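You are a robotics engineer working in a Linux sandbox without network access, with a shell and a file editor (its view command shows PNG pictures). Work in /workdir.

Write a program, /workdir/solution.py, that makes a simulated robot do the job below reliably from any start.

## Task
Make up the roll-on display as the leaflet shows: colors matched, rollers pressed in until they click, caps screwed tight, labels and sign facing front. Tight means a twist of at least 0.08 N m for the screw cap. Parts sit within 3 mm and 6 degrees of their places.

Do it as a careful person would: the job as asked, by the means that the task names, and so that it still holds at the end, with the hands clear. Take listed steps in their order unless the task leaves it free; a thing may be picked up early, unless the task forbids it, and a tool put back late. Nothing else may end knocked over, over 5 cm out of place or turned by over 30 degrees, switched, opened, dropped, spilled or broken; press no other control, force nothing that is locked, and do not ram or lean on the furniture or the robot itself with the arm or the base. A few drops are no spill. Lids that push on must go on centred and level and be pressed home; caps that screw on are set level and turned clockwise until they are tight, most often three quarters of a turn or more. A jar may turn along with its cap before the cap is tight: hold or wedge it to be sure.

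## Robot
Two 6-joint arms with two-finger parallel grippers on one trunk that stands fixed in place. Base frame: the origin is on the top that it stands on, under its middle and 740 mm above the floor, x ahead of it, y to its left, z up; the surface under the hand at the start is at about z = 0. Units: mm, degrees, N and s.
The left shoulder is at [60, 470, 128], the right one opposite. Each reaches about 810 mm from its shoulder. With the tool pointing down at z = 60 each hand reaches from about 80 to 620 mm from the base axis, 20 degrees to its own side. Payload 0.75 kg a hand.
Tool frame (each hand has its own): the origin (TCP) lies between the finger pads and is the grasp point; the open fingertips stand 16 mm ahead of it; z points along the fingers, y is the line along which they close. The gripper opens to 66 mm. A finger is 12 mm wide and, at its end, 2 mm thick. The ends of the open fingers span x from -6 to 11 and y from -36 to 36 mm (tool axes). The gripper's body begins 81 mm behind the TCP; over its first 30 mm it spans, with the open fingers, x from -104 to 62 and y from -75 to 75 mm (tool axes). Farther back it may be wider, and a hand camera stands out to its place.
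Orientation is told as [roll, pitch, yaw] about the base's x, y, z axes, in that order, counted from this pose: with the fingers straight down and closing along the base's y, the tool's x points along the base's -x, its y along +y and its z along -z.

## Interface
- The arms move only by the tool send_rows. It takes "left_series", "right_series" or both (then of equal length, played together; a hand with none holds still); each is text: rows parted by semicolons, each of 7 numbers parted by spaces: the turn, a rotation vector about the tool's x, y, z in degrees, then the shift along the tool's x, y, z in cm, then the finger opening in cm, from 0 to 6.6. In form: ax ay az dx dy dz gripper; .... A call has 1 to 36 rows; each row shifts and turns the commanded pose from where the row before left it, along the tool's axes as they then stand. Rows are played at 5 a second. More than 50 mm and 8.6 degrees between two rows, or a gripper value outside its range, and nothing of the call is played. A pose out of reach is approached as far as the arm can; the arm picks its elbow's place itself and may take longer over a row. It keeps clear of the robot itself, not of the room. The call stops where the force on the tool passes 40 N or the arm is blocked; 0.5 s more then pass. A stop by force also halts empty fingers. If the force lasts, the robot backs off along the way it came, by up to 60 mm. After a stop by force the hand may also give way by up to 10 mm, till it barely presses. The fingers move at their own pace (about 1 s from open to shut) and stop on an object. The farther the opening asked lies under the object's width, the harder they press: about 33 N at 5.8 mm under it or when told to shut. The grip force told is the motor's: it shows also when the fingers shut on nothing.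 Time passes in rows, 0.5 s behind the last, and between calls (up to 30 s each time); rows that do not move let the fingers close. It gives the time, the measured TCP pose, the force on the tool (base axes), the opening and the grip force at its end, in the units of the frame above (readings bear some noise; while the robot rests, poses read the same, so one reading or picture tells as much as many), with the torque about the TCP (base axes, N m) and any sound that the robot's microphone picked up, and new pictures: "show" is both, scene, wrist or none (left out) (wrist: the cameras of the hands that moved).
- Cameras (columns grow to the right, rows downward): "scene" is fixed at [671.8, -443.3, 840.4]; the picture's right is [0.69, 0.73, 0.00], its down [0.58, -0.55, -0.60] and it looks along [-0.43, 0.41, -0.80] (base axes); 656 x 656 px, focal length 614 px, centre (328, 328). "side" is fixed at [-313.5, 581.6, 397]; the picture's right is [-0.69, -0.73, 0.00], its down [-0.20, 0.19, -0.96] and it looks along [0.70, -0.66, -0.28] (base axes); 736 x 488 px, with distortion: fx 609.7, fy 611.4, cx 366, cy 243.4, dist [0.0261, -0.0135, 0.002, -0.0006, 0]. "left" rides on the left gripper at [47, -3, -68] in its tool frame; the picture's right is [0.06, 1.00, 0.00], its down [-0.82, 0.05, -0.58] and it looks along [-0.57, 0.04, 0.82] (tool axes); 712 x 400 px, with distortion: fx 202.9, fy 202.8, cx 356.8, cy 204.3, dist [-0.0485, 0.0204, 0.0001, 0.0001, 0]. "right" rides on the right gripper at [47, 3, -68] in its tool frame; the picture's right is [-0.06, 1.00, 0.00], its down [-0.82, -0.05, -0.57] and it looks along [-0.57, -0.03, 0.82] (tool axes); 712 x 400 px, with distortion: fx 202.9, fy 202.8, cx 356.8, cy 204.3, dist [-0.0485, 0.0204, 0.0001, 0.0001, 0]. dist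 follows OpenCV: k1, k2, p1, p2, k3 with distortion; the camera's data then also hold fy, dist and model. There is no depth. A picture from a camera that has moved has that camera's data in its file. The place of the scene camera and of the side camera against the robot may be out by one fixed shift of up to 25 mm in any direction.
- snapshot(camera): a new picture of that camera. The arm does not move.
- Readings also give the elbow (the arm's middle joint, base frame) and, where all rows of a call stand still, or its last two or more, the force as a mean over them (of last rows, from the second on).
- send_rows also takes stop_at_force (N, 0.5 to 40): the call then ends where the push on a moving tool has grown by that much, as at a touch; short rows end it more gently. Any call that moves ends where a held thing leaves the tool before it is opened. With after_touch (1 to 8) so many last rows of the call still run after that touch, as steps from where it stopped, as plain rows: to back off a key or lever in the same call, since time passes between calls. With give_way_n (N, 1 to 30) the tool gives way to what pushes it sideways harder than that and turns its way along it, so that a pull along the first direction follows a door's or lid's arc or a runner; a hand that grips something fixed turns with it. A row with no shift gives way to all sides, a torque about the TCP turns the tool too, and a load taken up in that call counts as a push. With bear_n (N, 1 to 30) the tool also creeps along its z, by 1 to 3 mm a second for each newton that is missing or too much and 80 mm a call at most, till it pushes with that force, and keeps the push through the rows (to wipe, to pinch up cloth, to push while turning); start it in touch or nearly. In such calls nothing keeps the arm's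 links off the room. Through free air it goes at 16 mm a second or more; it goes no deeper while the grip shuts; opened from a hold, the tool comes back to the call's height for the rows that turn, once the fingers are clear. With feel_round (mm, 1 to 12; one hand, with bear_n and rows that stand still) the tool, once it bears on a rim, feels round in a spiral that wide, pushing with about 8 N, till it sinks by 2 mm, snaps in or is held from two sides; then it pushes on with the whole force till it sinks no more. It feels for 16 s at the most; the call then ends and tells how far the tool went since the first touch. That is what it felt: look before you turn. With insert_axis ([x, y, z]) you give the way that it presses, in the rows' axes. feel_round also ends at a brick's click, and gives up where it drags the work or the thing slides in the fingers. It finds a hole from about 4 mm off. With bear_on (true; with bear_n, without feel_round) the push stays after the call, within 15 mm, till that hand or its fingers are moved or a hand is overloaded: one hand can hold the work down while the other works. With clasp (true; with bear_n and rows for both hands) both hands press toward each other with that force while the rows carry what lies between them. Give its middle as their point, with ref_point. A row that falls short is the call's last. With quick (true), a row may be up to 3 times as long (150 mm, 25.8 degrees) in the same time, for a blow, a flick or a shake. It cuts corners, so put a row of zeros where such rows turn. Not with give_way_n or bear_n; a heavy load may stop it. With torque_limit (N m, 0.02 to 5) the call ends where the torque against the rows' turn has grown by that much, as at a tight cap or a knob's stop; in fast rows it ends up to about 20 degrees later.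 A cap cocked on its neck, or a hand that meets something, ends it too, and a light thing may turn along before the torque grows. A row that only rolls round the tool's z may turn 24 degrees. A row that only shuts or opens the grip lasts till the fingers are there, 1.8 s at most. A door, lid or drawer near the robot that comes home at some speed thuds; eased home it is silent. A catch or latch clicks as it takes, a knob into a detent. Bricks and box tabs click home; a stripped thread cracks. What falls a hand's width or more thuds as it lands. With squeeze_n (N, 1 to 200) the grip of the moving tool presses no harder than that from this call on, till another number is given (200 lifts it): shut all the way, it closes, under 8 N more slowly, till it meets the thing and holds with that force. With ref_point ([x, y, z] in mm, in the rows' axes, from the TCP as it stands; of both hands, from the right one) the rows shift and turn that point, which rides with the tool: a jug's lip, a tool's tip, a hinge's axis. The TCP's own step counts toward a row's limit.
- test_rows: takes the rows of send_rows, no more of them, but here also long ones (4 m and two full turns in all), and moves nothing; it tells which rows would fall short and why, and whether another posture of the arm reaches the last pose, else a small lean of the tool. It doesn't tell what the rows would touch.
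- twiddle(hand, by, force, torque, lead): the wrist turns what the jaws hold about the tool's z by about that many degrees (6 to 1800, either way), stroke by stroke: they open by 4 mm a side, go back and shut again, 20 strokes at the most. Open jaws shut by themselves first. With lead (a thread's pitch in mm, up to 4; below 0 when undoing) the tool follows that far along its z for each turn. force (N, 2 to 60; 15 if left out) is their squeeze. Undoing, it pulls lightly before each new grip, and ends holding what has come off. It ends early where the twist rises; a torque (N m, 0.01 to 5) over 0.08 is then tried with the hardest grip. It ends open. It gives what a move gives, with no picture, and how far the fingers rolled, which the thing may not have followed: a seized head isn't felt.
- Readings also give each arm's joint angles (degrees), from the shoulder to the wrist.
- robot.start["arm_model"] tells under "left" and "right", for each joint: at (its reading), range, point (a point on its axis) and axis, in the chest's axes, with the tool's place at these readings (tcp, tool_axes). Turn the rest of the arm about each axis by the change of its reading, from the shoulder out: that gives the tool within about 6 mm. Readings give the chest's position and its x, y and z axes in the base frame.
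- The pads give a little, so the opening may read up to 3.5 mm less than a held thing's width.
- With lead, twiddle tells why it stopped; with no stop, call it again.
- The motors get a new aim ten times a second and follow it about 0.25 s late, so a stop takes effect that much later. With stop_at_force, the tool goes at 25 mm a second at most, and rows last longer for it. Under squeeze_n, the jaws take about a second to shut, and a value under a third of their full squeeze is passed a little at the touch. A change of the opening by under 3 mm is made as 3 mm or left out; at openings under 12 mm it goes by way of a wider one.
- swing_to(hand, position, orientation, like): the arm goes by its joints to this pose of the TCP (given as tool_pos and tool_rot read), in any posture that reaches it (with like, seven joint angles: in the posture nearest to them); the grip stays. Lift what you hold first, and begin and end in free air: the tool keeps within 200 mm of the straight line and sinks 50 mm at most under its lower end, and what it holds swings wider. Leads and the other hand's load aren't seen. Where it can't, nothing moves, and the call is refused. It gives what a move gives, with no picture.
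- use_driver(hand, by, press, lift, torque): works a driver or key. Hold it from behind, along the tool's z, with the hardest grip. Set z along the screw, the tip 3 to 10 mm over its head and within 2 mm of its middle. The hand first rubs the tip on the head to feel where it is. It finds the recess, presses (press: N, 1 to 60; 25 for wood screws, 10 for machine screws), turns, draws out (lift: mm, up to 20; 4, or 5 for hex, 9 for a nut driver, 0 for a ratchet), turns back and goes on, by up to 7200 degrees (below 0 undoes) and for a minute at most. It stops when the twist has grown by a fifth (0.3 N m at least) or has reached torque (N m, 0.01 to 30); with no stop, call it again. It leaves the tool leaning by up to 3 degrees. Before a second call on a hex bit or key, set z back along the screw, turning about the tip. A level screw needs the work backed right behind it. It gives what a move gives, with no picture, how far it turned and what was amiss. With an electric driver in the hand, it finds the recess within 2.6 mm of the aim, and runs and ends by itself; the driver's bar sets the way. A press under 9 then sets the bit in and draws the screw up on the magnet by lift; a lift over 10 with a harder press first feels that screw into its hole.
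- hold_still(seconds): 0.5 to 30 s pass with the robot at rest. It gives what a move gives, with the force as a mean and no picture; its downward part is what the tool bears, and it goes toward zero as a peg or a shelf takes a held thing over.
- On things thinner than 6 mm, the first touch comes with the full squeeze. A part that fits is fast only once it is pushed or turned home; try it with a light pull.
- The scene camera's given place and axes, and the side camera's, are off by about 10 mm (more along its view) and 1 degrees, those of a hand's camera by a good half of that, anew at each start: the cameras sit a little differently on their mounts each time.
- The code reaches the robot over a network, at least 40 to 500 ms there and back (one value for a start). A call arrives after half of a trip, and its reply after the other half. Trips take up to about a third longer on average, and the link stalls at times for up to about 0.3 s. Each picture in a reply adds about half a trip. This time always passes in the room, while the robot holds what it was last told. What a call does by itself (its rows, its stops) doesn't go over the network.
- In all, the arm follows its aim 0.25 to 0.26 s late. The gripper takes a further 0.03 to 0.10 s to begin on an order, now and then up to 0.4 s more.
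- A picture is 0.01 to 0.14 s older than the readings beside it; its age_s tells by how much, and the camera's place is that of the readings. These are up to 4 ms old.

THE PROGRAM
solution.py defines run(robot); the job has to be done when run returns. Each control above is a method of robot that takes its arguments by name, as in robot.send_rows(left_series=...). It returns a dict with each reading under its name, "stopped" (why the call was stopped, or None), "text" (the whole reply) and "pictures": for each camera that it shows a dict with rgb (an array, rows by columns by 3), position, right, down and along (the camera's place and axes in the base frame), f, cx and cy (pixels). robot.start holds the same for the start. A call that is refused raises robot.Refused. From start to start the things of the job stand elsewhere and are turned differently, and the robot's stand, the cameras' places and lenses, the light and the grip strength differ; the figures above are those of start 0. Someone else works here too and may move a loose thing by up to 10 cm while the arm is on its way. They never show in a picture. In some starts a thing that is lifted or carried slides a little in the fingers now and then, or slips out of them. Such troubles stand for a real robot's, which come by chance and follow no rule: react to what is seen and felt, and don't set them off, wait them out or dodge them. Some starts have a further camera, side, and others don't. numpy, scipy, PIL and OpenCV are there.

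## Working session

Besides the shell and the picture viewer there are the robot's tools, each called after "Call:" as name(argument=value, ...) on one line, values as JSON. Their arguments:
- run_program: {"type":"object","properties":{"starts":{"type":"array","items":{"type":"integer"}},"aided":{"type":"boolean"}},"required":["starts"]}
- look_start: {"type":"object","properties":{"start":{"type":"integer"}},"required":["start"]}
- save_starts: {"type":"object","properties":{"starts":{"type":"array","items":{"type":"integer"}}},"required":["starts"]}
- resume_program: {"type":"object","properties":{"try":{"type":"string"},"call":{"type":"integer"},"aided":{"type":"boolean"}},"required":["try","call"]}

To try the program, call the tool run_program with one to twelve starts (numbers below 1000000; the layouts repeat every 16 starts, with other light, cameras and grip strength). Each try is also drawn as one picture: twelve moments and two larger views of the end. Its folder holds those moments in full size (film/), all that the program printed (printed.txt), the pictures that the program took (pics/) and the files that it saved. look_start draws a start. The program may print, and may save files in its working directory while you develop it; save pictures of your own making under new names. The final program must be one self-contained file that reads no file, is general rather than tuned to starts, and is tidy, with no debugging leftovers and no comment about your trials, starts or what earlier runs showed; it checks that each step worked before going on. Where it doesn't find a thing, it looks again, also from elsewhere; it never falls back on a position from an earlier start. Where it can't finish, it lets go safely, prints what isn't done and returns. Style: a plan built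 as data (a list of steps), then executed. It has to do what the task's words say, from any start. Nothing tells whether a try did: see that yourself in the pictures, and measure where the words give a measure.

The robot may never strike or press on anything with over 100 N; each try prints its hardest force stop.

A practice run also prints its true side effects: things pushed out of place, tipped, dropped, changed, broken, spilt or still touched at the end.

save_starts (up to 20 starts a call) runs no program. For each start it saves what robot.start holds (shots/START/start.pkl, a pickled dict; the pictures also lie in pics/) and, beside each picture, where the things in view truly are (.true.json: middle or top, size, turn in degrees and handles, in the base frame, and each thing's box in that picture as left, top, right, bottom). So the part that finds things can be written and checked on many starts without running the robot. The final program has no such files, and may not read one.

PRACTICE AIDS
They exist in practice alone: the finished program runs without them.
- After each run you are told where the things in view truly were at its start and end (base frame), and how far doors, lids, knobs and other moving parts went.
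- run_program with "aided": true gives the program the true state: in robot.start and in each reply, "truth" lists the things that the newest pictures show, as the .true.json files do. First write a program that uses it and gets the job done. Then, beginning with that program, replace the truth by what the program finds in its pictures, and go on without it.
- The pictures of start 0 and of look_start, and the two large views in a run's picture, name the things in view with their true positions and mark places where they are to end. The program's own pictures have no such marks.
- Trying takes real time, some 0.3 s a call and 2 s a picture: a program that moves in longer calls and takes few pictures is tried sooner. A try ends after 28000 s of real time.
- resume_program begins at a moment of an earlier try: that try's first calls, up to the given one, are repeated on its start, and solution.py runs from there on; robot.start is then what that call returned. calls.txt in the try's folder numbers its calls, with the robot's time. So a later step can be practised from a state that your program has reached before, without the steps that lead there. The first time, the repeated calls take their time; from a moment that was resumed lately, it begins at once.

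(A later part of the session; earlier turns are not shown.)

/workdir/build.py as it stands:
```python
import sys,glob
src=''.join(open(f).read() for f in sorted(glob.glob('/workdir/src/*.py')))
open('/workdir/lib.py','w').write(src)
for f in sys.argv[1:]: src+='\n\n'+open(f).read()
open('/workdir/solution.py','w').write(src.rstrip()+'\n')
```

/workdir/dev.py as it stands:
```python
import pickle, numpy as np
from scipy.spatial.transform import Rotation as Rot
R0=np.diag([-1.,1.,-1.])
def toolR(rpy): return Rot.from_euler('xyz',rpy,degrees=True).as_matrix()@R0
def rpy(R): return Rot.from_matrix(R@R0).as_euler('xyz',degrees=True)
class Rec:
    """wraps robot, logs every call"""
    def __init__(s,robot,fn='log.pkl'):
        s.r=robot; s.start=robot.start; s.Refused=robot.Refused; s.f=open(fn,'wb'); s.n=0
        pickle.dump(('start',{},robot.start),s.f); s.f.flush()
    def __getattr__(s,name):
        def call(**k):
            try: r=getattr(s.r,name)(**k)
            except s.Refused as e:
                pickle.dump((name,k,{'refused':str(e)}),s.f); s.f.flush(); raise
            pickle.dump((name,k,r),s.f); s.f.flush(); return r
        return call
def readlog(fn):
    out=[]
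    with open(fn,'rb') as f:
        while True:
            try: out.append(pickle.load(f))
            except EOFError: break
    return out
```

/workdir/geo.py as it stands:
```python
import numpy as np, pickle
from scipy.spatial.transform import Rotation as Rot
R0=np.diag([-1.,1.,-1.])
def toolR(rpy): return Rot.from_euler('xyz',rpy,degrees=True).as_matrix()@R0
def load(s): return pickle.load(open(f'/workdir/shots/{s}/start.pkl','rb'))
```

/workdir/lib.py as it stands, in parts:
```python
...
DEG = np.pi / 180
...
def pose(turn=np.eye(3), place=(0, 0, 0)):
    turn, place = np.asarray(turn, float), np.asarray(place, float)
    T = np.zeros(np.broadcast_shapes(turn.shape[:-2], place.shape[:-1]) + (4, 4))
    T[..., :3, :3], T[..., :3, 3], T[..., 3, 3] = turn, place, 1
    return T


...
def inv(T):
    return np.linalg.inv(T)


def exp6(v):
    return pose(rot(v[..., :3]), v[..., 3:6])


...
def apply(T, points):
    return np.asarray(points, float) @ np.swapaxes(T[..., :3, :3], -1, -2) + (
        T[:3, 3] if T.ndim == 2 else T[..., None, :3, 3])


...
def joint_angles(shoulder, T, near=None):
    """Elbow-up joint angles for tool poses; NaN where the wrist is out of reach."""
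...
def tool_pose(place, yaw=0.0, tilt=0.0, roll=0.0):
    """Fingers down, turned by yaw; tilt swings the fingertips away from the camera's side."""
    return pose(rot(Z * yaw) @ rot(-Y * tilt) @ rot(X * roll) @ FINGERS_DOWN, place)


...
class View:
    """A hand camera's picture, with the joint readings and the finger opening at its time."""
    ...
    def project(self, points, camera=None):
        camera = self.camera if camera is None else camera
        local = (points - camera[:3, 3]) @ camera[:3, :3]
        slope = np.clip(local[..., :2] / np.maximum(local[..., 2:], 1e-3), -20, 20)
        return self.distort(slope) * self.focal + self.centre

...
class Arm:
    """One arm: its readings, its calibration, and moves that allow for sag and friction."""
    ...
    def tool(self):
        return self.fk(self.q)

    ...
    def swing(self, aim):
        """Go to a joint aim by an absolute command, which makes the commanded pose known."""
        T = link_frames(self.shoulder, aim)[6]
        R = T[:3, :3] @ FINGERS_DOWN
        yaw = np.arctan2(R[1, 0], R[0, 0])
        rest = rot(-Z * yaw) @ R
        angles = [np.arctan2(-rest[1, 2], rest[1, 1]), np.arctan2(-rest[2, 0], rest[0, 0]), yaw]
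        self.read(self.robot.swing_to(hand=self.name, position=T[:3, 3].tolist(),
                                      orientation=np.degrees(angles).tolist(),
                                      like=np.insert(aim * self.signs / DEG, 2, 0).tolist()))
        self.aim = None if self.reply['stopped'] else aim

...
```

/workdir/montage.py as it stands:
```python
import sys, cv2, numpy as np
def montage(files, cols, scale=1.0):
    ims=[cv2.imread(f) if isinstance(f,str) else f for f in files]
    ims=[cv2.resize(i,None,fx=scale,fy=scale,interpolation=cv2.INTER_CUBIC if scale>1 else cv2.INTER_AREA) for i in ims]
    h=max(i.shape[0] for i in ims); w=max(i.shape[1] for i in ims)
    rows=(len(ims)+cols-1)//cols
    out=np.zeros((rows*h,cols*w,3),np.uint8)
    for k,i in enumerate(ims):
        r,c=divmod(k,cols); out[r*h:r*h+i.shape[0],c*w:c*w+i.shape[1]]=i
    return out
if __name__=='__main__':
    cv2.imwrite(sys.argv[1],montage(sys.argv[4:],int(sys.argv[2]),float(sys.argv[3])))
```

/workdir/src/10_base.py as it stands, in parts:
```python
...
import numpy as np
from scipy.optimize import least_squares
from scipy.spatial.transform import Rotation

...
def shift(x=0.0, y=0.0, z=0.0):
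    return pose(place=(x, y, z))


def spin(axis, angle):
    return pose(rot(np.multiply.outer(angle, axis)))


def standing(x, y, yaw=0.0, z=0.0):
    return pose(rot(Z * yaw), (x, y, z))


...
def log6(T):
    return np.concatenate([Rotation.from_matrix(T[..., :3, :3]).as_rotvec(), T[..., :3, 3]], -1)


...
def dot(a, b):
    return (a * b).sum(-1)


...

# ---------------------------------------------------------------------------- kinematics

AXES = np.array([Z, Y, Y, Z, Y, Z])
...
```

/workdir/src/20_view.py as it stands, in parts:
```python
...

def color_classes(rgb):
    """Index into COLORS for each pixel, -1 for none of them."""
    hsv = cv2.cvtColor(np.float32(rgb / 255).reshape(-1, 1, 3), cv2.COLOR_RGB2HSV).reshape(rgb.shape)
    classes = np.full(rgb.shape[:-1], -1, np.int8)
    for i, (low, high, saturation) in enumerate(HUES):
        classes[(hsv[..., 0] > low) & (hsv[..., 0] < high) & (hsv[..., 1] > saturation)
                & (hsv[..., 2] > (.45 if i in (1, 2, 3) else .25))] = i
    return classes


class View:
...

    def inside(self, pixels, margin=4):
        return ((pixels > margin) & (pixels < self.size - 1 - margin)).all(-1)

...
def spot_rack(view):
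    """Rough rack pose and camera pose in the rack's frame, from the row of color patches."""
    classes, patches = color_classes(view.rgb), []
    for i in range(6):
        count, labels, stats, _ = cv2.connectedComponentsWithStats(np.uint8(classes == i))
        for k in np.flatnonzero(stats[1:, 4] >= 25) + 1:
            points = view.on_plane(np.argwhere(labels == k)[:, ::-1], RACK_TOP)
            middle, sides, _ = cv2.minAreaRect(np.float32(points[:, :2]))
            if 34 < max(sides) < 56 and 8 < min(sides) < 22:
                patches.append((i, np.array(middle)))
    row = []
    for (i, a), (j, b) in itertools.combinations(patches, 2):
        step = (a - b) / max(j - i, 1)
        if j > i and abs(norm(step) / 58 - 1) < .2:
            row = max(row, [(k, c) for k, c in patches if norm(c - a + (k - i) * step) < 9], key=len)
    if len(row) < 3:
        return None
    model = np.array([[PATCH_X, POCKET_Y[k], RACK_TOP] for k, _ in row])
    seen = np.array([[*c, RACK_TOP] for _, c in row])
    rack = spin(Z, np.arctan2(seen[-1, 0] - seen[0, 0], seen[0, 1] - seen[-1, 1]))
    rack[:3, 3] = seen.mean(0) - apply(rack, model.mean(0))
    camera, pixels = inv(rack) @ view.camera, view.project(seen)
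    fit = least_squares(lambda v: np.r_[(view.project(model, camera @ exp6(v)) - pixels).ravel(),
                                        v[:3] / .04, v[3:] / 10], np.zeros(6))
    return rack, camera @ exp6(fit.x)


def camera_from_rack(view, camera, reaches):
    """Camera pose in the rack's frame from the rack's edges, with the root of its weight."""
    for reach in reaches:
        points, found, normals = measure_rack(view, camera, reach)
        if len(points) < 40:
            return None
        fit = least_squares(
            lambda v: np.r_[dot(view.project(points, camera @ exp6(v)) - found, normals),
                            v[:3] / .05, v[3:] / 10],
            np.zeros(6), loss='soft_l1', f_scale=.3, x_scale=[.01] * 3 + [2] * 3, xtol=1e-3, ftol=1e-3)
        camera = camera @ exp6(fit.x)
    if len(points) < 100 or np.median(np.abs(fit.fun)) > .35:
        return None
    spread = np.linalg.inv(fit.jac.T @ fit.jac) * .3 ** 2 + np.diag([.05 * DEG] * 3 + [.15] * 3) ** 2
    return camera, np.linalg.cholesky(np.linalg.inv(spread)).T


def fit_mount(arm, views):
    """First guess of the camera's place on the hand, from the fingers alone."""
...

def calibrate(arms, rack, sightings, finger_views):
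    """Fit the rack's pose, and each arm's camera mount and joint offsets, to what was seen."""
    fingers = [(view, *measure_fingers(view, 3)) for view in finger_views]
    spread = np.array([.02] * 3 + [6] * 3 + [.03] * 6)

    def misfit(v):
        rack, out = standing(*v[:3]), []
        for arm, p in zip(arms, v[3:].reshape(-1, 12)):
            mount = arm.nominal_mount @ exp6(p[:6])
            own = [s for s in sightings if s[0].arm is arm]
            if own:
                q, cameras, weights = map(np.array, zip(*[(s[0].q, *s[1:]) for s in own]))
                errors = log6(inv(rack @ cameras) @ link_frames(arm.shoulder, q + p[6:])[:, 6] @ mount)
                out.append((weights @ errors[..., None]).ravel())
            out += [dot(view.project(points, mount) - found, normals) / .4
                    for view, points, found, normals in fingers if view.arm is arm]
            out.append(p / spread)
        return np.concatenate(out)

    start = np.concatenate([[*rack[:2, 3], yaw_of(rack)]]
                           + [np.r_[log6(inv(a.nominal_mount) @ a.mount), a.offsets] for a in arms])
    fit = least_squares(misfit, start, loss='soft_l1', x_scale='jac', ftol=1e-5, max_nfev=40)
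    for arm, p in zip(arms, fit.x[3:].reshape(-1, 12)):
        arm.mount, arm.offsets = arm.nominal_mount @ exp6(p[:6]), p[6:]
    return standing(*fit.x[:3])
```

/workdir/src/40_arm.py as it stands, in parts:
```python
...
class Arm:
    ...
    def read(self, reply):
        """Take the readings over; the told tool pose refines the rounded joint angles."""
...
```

```bash
cd /workdir; cat runs/010*/out.txt
```

```text
left [ 0.  0. -0.  0. -0. -0.] 3 [344.96 -23.13]
left [-53.13  23.97  71.42   0.    84.61 -53.13] [-0.06 -0.07  0.1   0.08 -0.08  0.25] True True
left [-54.82  24.29  69.     0.    86.71  15.18] [ 0.14  0.19 -0.52  0.03  0.2   0.11] True True
left [ -51.64   20.42   75.05    0.     84.53 -121.64] [-0.08  0.04 -0.16  0.08  0.08  0.19] False False
left [-75.02  18.06  81.87  30.17  73.93 -81.97] [ 0.27  0.04 -0.2  -0.12  0.24  0.66] True True
left [-56.4    0.93 105.34  -2.6   43.82   5.  ] [-0.08  0.07 -0.2  -0.35  0.36  0.42] True True
left [-58.35   6.7   94.07  11.91  69.54 128.42] [-0.09  0.22 -0.25  0.08  0.18 -0.09] True True
left [-39.32   5.51  97.96 -25.17  69.69 -11.89] [ 0.07  0.14 -0.16 -0.2  -0.33  0.13] True True
left [-58.85  32.74  55.44  10.77 108.81 -56.89] [-0.02  0.22 -0.29  0.04  0.09  0.01] True True
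right [ 0.  0. -0.  0.  0.  0.] 13 [356.85 -31.98]
right [49.54 20.31 77.15  0.   82.54 49.54] [-0.05  0.05 -0.35 -0.02  0.52 -0.06] True True
right [ 51.3   20.35  75.17   0.    84.49 -18.7 ] [-0.09 -0.12 -0.01 -0.04  0.09  0.11] True True
right [ 47.86  17.02  80.19   0.    82.79 117.86] [ 0.1   0.18 -0.18 -0.07  0.4   0.13] False False
right [ 72.31  12.84  89.53 -30.36  70.49  80.84] [ 0.12 -0.02  0.02 -0.03  0.04  0.03] True True
right [ 51.65  -2.49 109.41   6.05  43.5  -11.64] [-0.01 -0.04  0.2   0.05  0.01  0.05] True True
right [  54.17    3.01   98.82  -11.24   67.68 -132.51] [-0.17  0.02 -0.04  0.32  0.31 -0.01] True True
right [ 34.32   3.75 100.22  25.61  71.32   7.  ] [ 0.05 -0.23 -0.06 -0.09 -0.09  0.28] True True
right [ 55.73  27.61  64.02 -11.49 104.82  54.39] [-0.08  0.19 -0.33  0.09  0.29 -0.13] True True
cal 0.28029894828796387 [351.93 -28.46   0.  ] 0.17233928028825665
[-0.33 -0.08  0.12] [ 0.48 -0.89 -0.11] [-0.22  0.12  0.15  1.02 -0.56  0.84] [-0.07  0.02 -0.07  0.01  0.12  0.07]
[-0.2  -0.13 -0.1 ] [ 1.92 -1.16  3.45] [-0.15 -0.1   0.2   0.9  -1.17  1.75] [-0.02 -0.01  0.01 -0.07  0.14  0.06]
plug [0.34 0.19 0.31]
plug [ 0.35 -0.11 -0.98]
no plug
plug [-0.13 -0.38 -0.51]
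plug [-0.11 -0.08  0.67]
bottle [ 0.19 -0.69 -1.37]
bottle [ 0.01 -0.48 -0.66]
bottle [ 0.31 -0.17  0.23]
bottle [-0.31  0.67 -1.05]
bottle [ 0.3   0.43 -0.49]
strip [-0.12 -0.62  0.67]
cap [ 0.72  0.53 -0.43]
cap [ 0.33  0.12 -0.21]
cap [-0.37 -0.77 -0.94]
lcap [ 0.4  -0.05 -1.36]
lcap [-0.01  0.33 -1.6 ]
lcap [ 0.42  0.03 -1.21]
lcap [-0.11 -0.85 -0.26]
strip [ 0.15 -0.84 -0.75]
pocket [-0.4   0.31  0.99]
pocket [-0.31  0.    1.09]
slot [ 0.45 -0.23  1.16]
```

```bash
cd /workdir; ls runs/010*/film runs/010*/pics | tr '\n' ' ' | cut -c1-1500; tail -4 runs/010*/calls.txt | cut -c1-300; python3 - <<'E'
from lib import *
print(joint_angles(np.array([60,-470,128.]),tool_pose((330,-367,150),0,40*DEG))/DEG)
E
```

```text
runs/010_start0/film: 00_0s.png 01_18s.png 02_37s.png 03_56s.png 04_78s.png 05_95s.png 06_120s.png 07_146s.png 08_180s.png 09_213s.png 10_261s.png 11_304s.png  runs/010_start0/pics: 000_left.json 000_left.png 000_right.json 000_right.png 000_scene.json 000_scene.png 000_side.json 000_side.png 008_left.json 008_left.png 010_left.json 010_left.png 013_left.json 013_left.png 015_left.json 015_left.png 018_left.json 018_left.png 020_left.json 020_left.png 023_left.json 023_left.png 025_left.json 025_left.png 028_left.json 028_left.png 031_left.json 031_left.png 034_left.json 034_left.png 037_left.json 037_left.png 040_left.json 040_left.png 042_left.json 042_left.png 046_right.json 046_right.png 049_right.json 049_right.png 051_right.json 051_right.png 054_right.json 054_right.png 056_right.json 056_right.png 059_right.json 059_right.png 061_right.json 061_right.png 064_right.json 064_right.png 067_right.json 067_right.png 069_right.json 069_right.png 072_right.json 072_right.png 074_right.json 074_right.png 077_right.json 077_right.png 080_right.json 080_right.png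 085_right.json 085_right.png 088_right.json 088_right.png 091_left.json 091_left.png 096_left.json 096_left.png 099_left.json 099_left.png 101_left.json 101_left.png 106_left.json 106_left.png 109_left.json 109_left.png 115_left.json 115_left.png 118_left.json 118_left.png 123_right.json 123_right.png 129_right.json 129_right.png 134_right.json 134_right.png 138_right.json 138_right.png 141_right.json 141_right.png 144
135 298.4 s send_rows
136 301.3 s send_rows
137 302.4 s send_rows
138 303.8 s send_rows
[ 36.0315738  -30.86404071 143.00130612 -36.35519349  39.63130393
  58.6752168 ]
```

View /workdir/runs/010_start0/film.png

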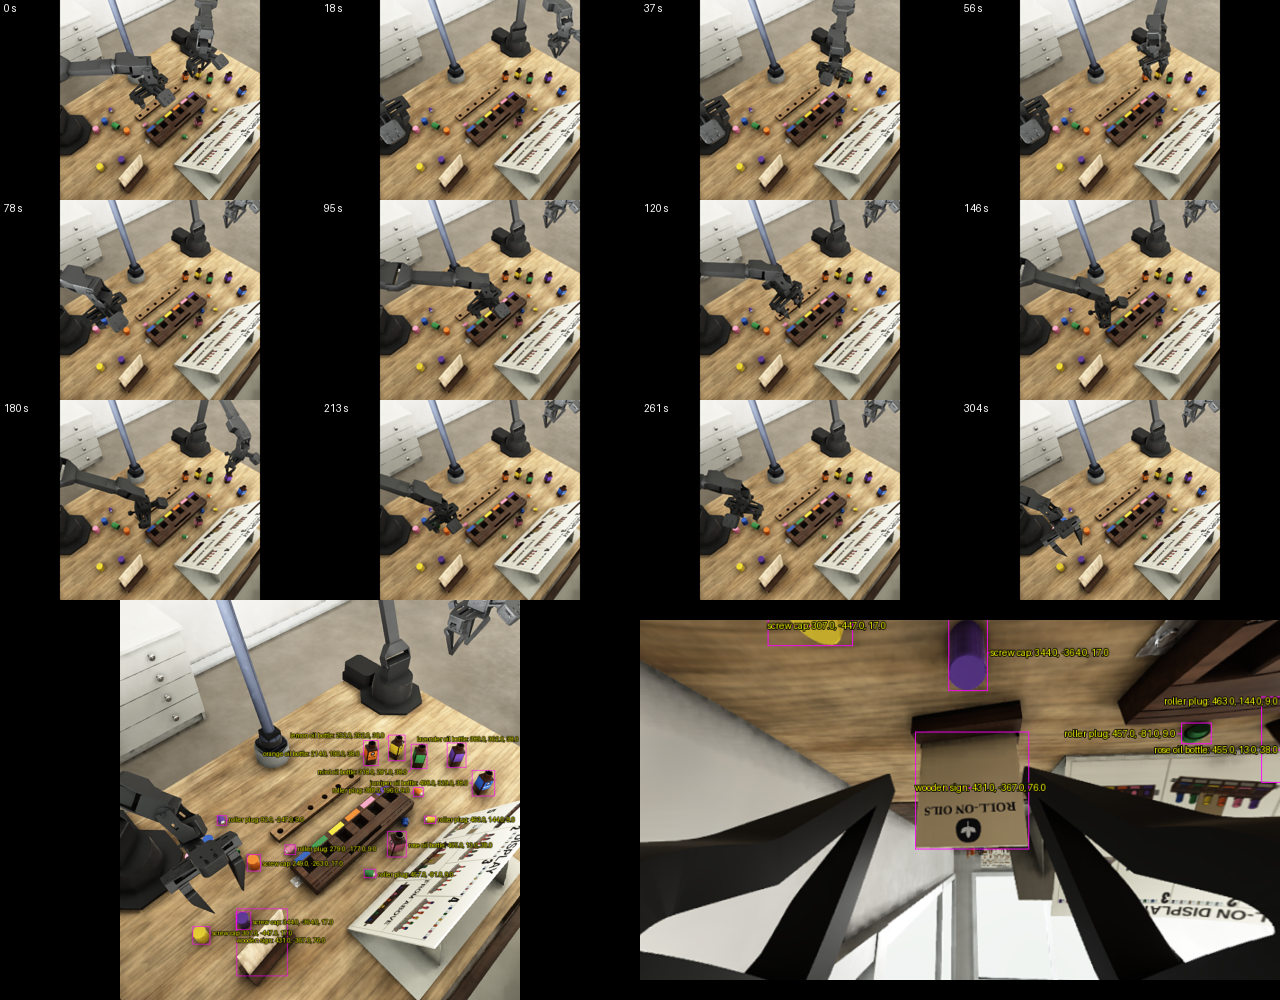

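```bash
cd /workdir; cat > dv.py <<'E'
import json,glob,pickle,os
from lib import *
from montage import montage
import geo
np.set_printoptions(precision=2,suppress=True,linewidth=200)
class _R: start=geo.load(0)
def mkarms(): return {n:Arm(_R,n) for n in('left','right')}
def pics(run,cal=None):
    A=mkarms(); out=[]
    for f in sorted(glob.glob(f'/workdir/runs/{run}/pics/*.json'),key=lambda f:int(os.path.basename(f).split('_')[0])):
        n=f.split('_')[-1][:-5]
        if n not in A: continue
        c=json.load(open(f)); c['rgb']=cv2.imread(f[:-5]+'.png')[...,::-1]; a=A[n]
        u,_,v=np.linalg.svd(np.stack([c['right'],c['down'],c['along']],1))
        a.q=joint_angles(a.shoulder,pose(u@v,c['position'])@inv(a.nominal_mount))
        if cal: p=np.array(cal[n],float); a.mount=a.nominal_mount@exp6(np.r_[p[:3]*DEG,p[3:6]]); a.offsets=p[6:]*DEG
        v=View(a,c); v.tag=os.path.basename(f)[:-5]; out.append(v)
    return A,out
def data(fn):
    d=pickle.load(open(fn,'rb')); A=mkarms(); V=[]
    for n,(m,o) in d['arms'].items(): A[n].mount,A[n].offsets=m,o
    for c in d['views']:
        a=A[c['arm']]; a.q=c['q']; a.opening=c['opening']; v=View(a,c); v.tag=c['tag']; V.append(v)
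    return A,d['rack'],V,d['extra']
def ortho(v,z,x0,x1,y0,y1,k,F=np.eye(4),grid=50):
    xs=np.arange(x1,x0,-1/k); ys=np.arange(y1,y0,-1/k)
    P=apply(F,np.stack([*np.meshgrid(xs,ys,indexing='ij'),np.full((len(xs),len(ys)),z)],-1))
    im=np.ascontiguousarray(cv2.remap(v.rgb,v.project(P).astype(np.float32),None,cv2.INTER_CUBIC)[...,::-1])
    if grid:
        for x in np.arange(np.ceil(x0/grid)*grid,x1,grid):
            r=int(round((x1-x)*k)); im[min(r,len(im)-1),::4]=(255,255,0); cv2.putText(im,f'{x:g}',(0,r),0,.35,(0,255,255))
        for y in np.arange(np.ceil(y0/grid)*grid,y1,grid):
            c=int(round((y1-y)*k)); im[::4,min(c,im.shape[1]-1)]=(255,255,0); cv2.putText(im,f'{y:g}',(c,10),0,.35,(0,255,255))
    return im
def save(ims,cols,scale=1,fn='m1'): cv2.imwrite(f'/workdir/v/{fn}.png',montage(ims,cols,scale))
CAL0=dict(left=[-.36,0,.14,.36,-.98,-.07,-.19,-.01,.3,1.09,-.73,.92],right=[-.2,-.13,-.1,1.92,-1.16,3.45,-.15,-.1,.2,.9,-1.17,1.75])
E
python3 - <<'E'
from dv import *
A,V=pics('010_start0',CAL0)
for i,v in enumerate(V): print(i,v.tag,v.tool[:3,3].round(),end=' | ')
save([ortho(V[i],0,-100,750,-750,50,.85) for i in (17,18)],2)
save([V[i].rgb[...,::-1] for i in (16,17,18,19,21,24)],2,1,'m2')
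E
```

```text
0 000_left [339. 111. 218.] | 1 000_right [ 316. -159.  220.] | 2 008_left [155. 230. 229.] | 3 010_left [294. 331. 228.] | 4 013_left [404. 331. 230.] | 5 015_left [404. 121. 231.] | 6 018_left [294.  79. 229.] | 7 020_left [153.  60. 230.] | 8 023_left [347.  90. 149.] | 9 025_left [335.  81. 158.] | 10 028_left [348. 111. 159.] | 11 031_left [275.  38. 170.] | 12 034_left [307.  91. 170.] | 13 037_left [317. 131. 170.] | 14 040_left [325. 153. 167.] | 15 042_left [327. 100. 170.] | 16 046_right [ 150. -227.  228.] | 17 049_right [ 292. -326.  231.] | 18 051_right [ 403. -326.  231.] | 19 054_right [ 402. -116.  231.] | 20 056_right [289. -77. 232.] | 21 059_right [148. -57. 229.] | 22 061_right [ 357. -118.  148.] | 23 064_right [ 347. -108.  159.] | 24 067_right [ 358. -138.  160.] | 25 069_right [287. -69. 169.] | 26 072_right [ 319. -119.  172.] | 27 074_right [ 327. -157.  170.] | 28 077_right [ 339. -179.  169.] | 29 080_right [ 337. -129.  168.] | 30 085_right [ 279. -177.   52.] | 31 088_right [ 280. -178.   51.] | 32 091_left [388. 196.  46.] | 33 096_left [388. 196.  47.] | 34 099_left [389. 362.  99.] | 35 101_left [389. 362. 100.] | 36 106_left [389. 362. 101.] | 37 109_left [339. 398. 110.] | 38 115_left [365. 381. 110.] | 39 118_left [230.  80.  62.] | 40 123_right [ 250. -262.   64.] | 41 129_right [ 249. -263.   65.] | 42 134_right [ 249. -264.   64.] | 43 138_right [ 205. -300.   64.] | 44 141_right [ 205. -299.   63.] | 45 144_right [ 206. -300.   64.] | 46 149_right [ 205. -301.   65.] | 47 153_right [ 230. -101.   59.] | 48 157_right [ 349. -121.   66.] | 49 161_right [ 349. -121.   66.] | 50 166_right [386. -50.  66.] | 
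```

View /workdir/v/m1.png

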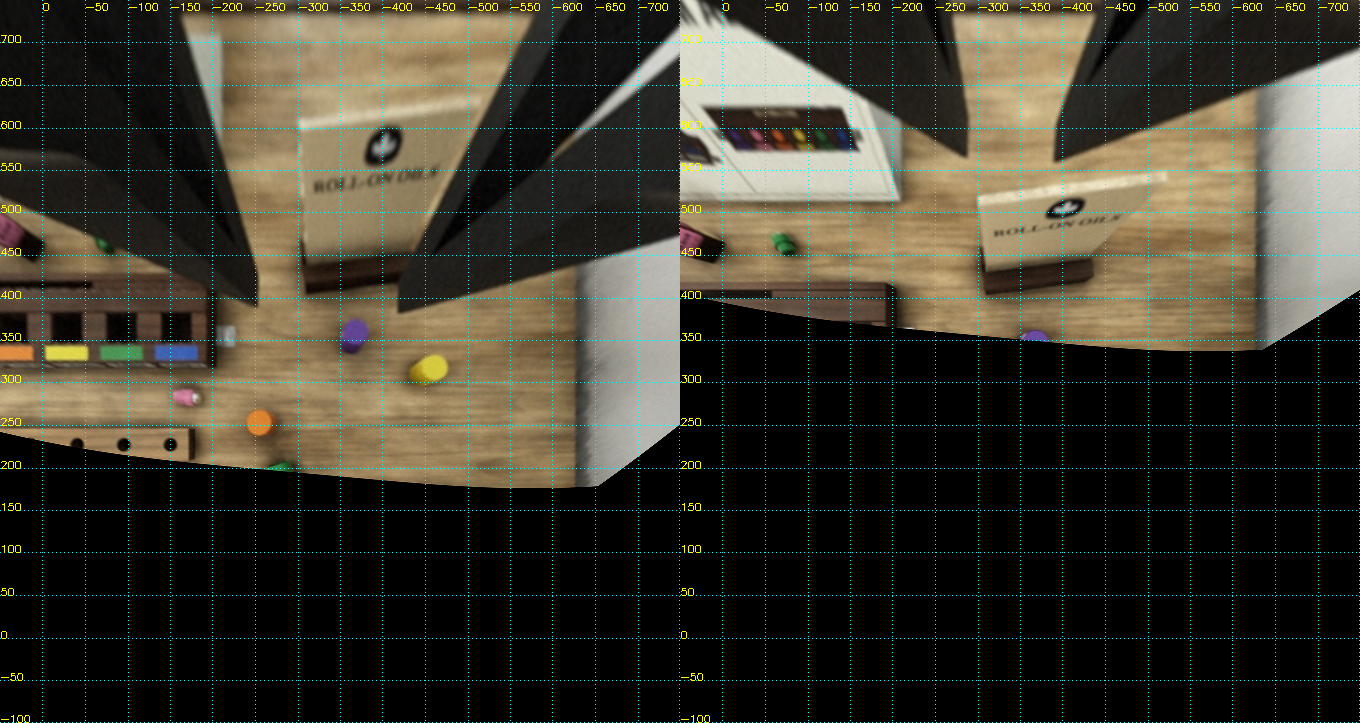

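View /workdir/v/m2.png

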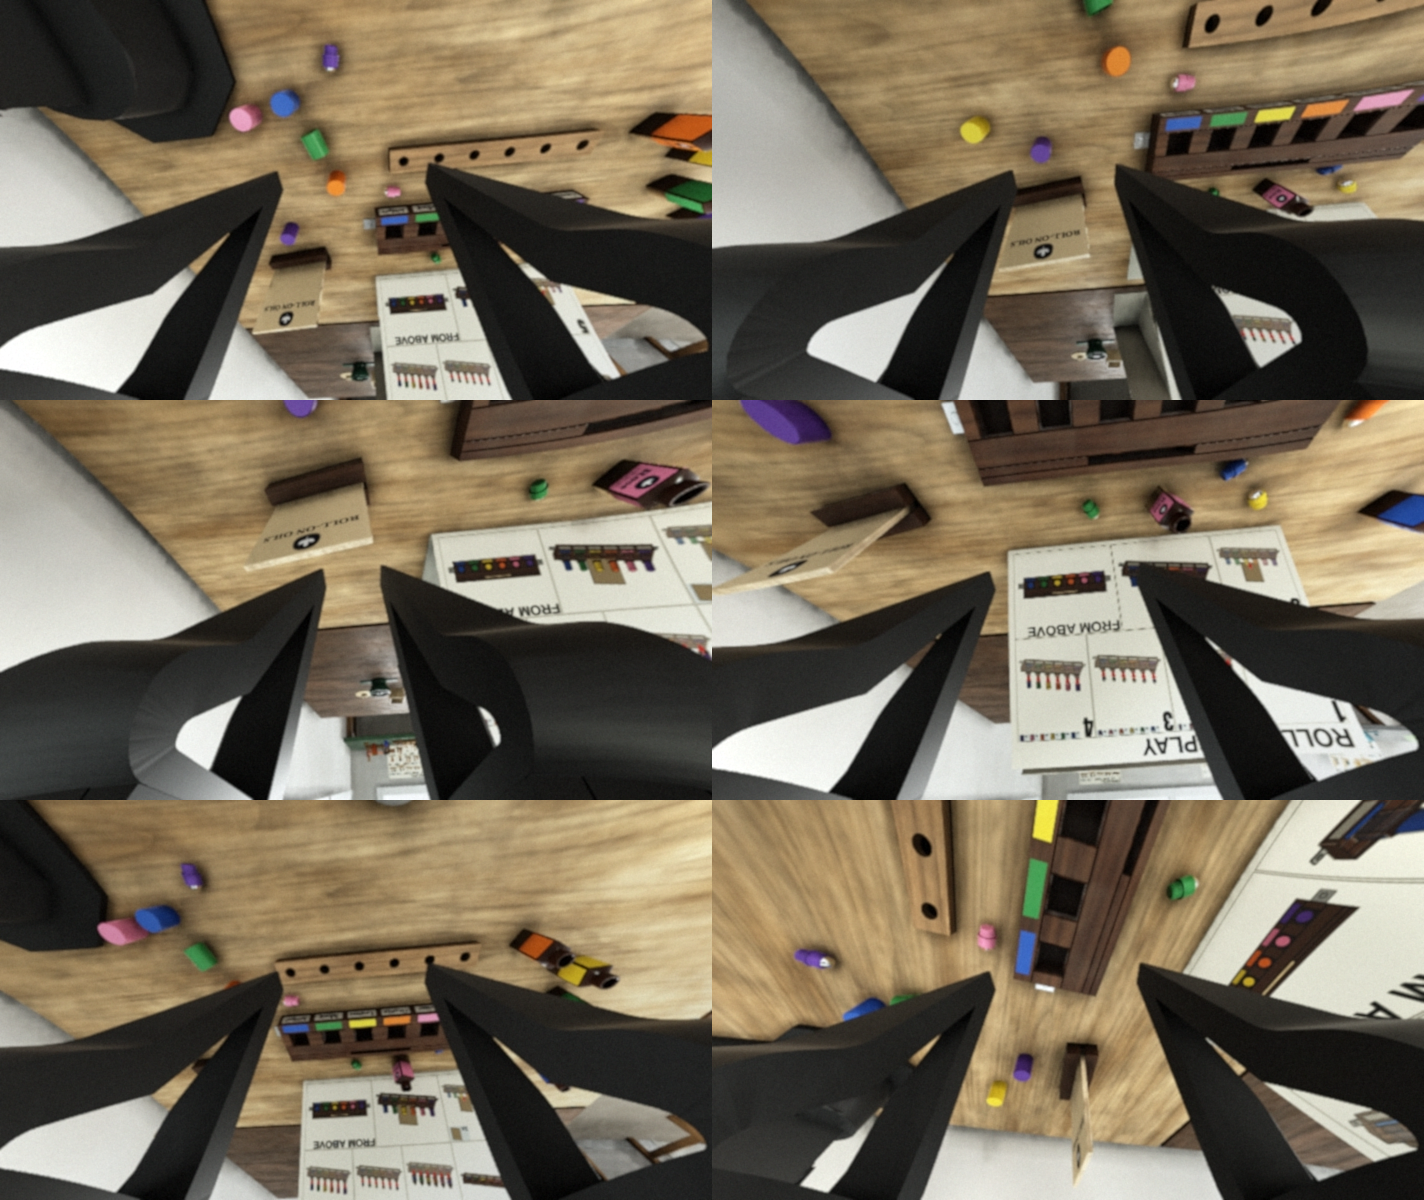

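```bash
cd /workdir; python3 - <<'E'
from dv import *
A,V=pics('010_start0',CAL0)
def crop(v,p,r=60,s=3.9):
    u=v.project(np.array(p,float)).round().astype(int); im=cv2.copyMakeBorder(v.rgb[...,::-1],200,200,200,200,0)
    return cv2.resize(im[u[1]+200-r:u[1]+200+r,u[0]+200-r:u[0]+200+r],(468,468),interpolation=cv2.INTER_CUBIC)
save([crop(V[30],(279,-177,9),36),crop(V[31],(279,-177,9),36),crop(V[33],(388,196,9),36),crop(V[34],(389,362,45),75),crop(V[37],(389,362,40),75),crop(V[38],(389,362,40),75),crop(V[43],(205,-300,13),50),crop(V[44],(205,-300,13),50),crop(V[46],(205,-300,13),50)],3)
E
```

```text
(no output)
```

View /workdir/v/m1.png

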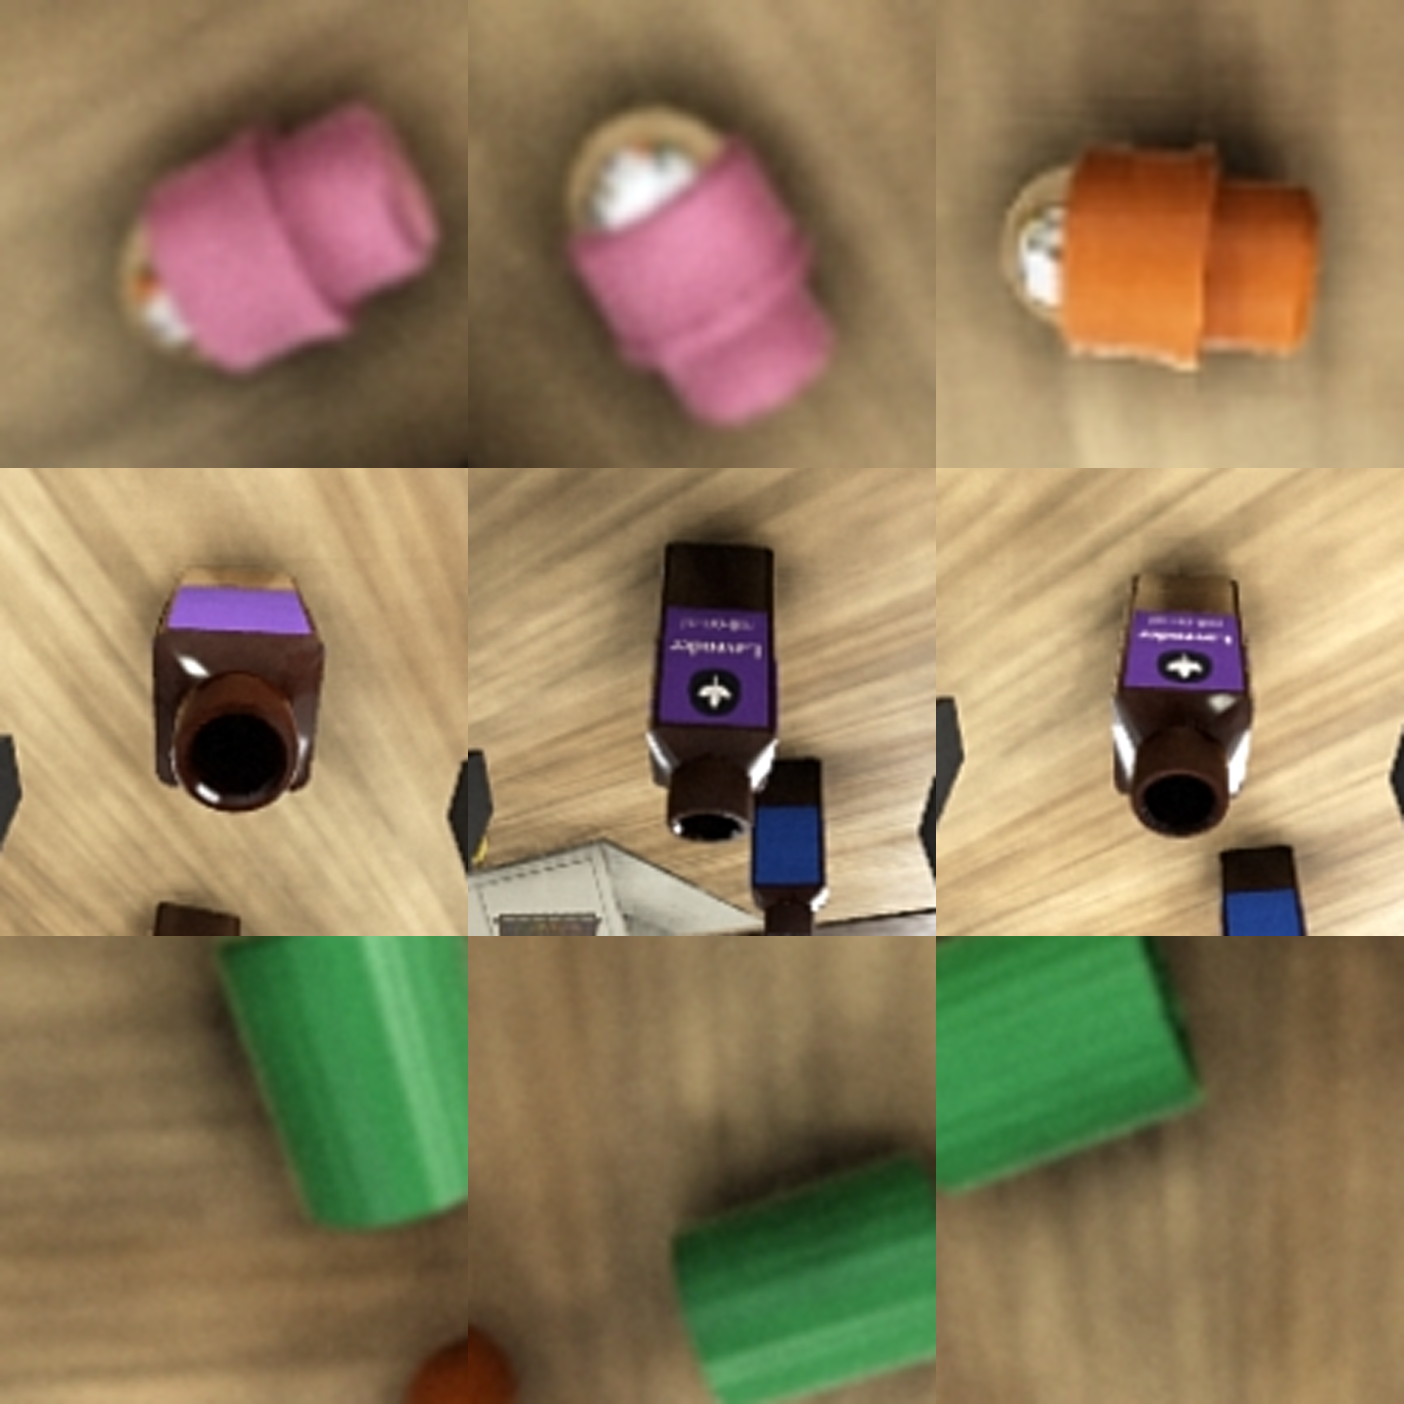

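```bash
cd /workdir; python3 - <<'E'
import re
s=open('src/10_base.py').read()
s=s.replace("from scipy.optimize import least_squares\n","")
s=s.replace('''# ---------------------------------------------------------------------------- kinematics
''','''def solve(misfit, start, scale, soft=1.0, rounds=6):
    """Robust Gauss-Newton: the best values, their misfit and its weighted Jacobian."""
    v, steps = np.array(start, float), np.diag(np.asarray(scale, float) * 1e-3)
    for _ in range(rounds):
        r = misfit(v)
        J, change = np.stack([misfit(v + step) - r for step in steps], 1) * 1e3, np.zeros(len(v))
        for _ in range(6):
            weighted = J / np.sqrt(1 + ((r + J @ change) / soft) ** 2)[:, None]
            change = -np.linalg.solve(weighted.T @ J + 1e-6 * np.eye(len(v)), weighted.T @ r)
        v += change * scale
        if np.abs(change).max() < .02:
            break
    return v, misfit(v), weighted.T @ J / np.outer(scale, scale)


POSE_SCALE = np.array([.01] * 3 + [1.0] * 3)


# ---------------------------------------------------------------------------- kinematics
''').replace("their misfit and its weighted Jacobian","their misfit and their information matrix")
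open('src/10_base.py','w').write(s)
s=open('src/20_view.py').read()
a=s.index("    fit = least_squares(lambda v: np.r_[(view.project(model"); b=s.index("def camera_from_rack")
s=s[:a]+'''    change = solve(lambda v: np.r_[(view.project(model, camera @ exp6(v)) - pixels).ravel(),
                                   v[:3] / .04, v[3:] / 10], np.zeros(6), POSE_SCALE, 3)[0]
    return rack, camera @ exp6(change)


'''+s[b:]
a=s.index("        fit = least_squares(\n            lambda v: np.r_[dot(view.project(points, camera"); b=s.index("    return camera, np.linalg.chol")
s=s[:a]+'''        change, errors, information = solve(
            lambda v: np.r_[dot(view.project(points, camera @ exp6(v)) - found, normals),
                            v[:3] / .05, v[3:] / 10], np.zeros(6), POSE_SCALE, .3, 2)
        camera = camera @ exp6(change)
    if len(points) < 100 or np.median(np.abs(errors)) > .35:
        return None
    spread = np.linalg.inv(information) * .3 ** 2 + np.diag([.05 * DEG] * 3 + [.15] * 3) ** 2
'''+s[b:]
a=s.index("        fit = least_squares(\n            lambda v: np.concatenate([dot(view.project(p, arm"); b=s.index("def calibrate")
s=s[:a]+'''        change = solve(
            lambda v: np.concatenate([dot(view.project(p, arm.nominal_mount @ exp6(v)) - found, n)
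                                      for view, p, found, n in seen] + [v[:3] / .005, v[3:] / 4]),
            log6(inv(arm.nominal_mount) @ arm.mount), POSE_SCALE, 1, 2)[0]
        arm.mount = arm.nominal_mount @ exp6(change)


'''+s[b:]
s=s.replace('''    fit = least_squares(misfit, start, loss='soft_l1', x_scale='jac', ftol=1e-5, max_nfev=40)
    for arm, p in zip(arms, fit.x[3:].reshape(-1, 12)):''','''    best = solve(misfit, start, np.r_[1, 1, .01, np.tile(np.r_[POSE_SCALE, [.01] * 6], len(arms))], rounds=12)[0]
    for arm, p in zip(arms, best[3:].reshape(-1, 12)):''').replace("standing(*fit.x[:3])","standing(*best[:3])")
s=s.replace('''    def inside(self, pixels, margin=4):''','''    def finger_mask(self):
        mask = np.zeros(self.rgb.shape[:2], np.uint8)
        for outline, side in itertools.product(FINGER_OUTLINES, (1, -1)):
            points = (np.array(outline) + Y * self.opening / 2) * [1, side, 1]
            pairs = np.linspace(points[:, None], points[None], 6).reshape(-1, 3)
            pixels = np.clip(self.project(pairs, self.arm.mount), -3000, 3000)
            cv2.fillConvexPoly(mask, cv2.convexHull(np.int32(np.round(pixels))), 1)
        return cv2.dilate(mask, np.ones((5, 5), np.uint8))

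    def inside(self, pixels, margin=4):''')
s=s.replace('''

def color_classes''','''FINGER_OUTLINES = ([(8.4, 0, 16.6), (8.4, 2.3, 16.6), (-1.6, 0, 16.6), (19, 24, -36), (-29, 7.5, -60), (0, 24, -58)],
                   [(35, 6, -45), (35, 22, -45), (33, 7, -62), (33, 24, -62), (-29, 7.5, -60), (19, 24, -36)])


def color_classes''')
open('src/20_view.py','w').write(s)
E
python3 build.py; python3 - <<'E'
from dv import *
from dev import readlog
L,Fs,P=pickle.load(open('cal1.pkl','rb')); D=pickle.load(open('k5.pkl','rb')); A=mkarms(); ims=[]
for st,h,k in (('10','left',0),('10','left',3),('6','left',2),('10','right',2)):
    a=A[h]; _,c,o=[x for x in D[st][1] if x[0]==h][k]; a.opening=o; a.mount=a.nominal_mount
    vs=[]
    for _,cc,oo in [x for x in D[st][1] if x[0]==h][:4]: a.opening=oo; vs.append(View(a,cc))
    fit_mount(a,vs); print(log6(inv(a.nominal_mount)@a.mount)*[57,57,57,1,1,1],P[st,h][:6]*[57,57,57,1,1,1])
    v=vs[k]; m=v.finger_mask(); im=(255*(v.rgb[...,::-1]/255)**.7).astype(np.uint8); im[(m-cv2.erode(m,np.ones((3,3))))>0]=(0,255,0); ims.append(im)
save(ims,2)
A,V=pics('010_start0',CAL0)
def o2(v,F,r,k,g=5): return ortho(v,0,-r,r,-r,r,k,F,g)
ims=[o2(V[33],standing(388,196,0,9),20,11.7),o2(V[32],standing(388,196,0,9),20,11.7),o2(V[34],standing(389,362,0,76),20,11.7)]
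F=standing(389,362,-36*DEG)@shift(-15,0,40)@spin(Y,-np.pi/2); ims.append(o2(V[37],F,40,5.85,10))
F=standing(389,362,-36*DEG)@shift(0,0,40)@spin(Y,-np.pi/2); ims.append(o2(V[37],F,40,5.85,10))
ims.append(ortho(V[47],12,190,270,-190,-110,5.85,grid=10))
save(ims,3,1,'m2')
E
```

```text
[-0.58 -0.14 -0.49 -1.8   3.35 -5.9 ] [-0.65 -0.38 -0.49 -1.4   3.25 -5.95]
[-0.58 -0.14 -0.49 -1.8   3.35 -5.9 ] [-0.65 -0.38 -0.49 -1.4   3.25 -5.95]
[-0.1   0.26  0.16  3.34 -2.63 -8.52] [-0.28  0.18  0.21  3.49 -2.93 -8.47]
[-0.13 -0.06  0.33  0.44 -4.9   3.61] [-0.33  0.07  0.3   0.24 -5.22  3.78]
```

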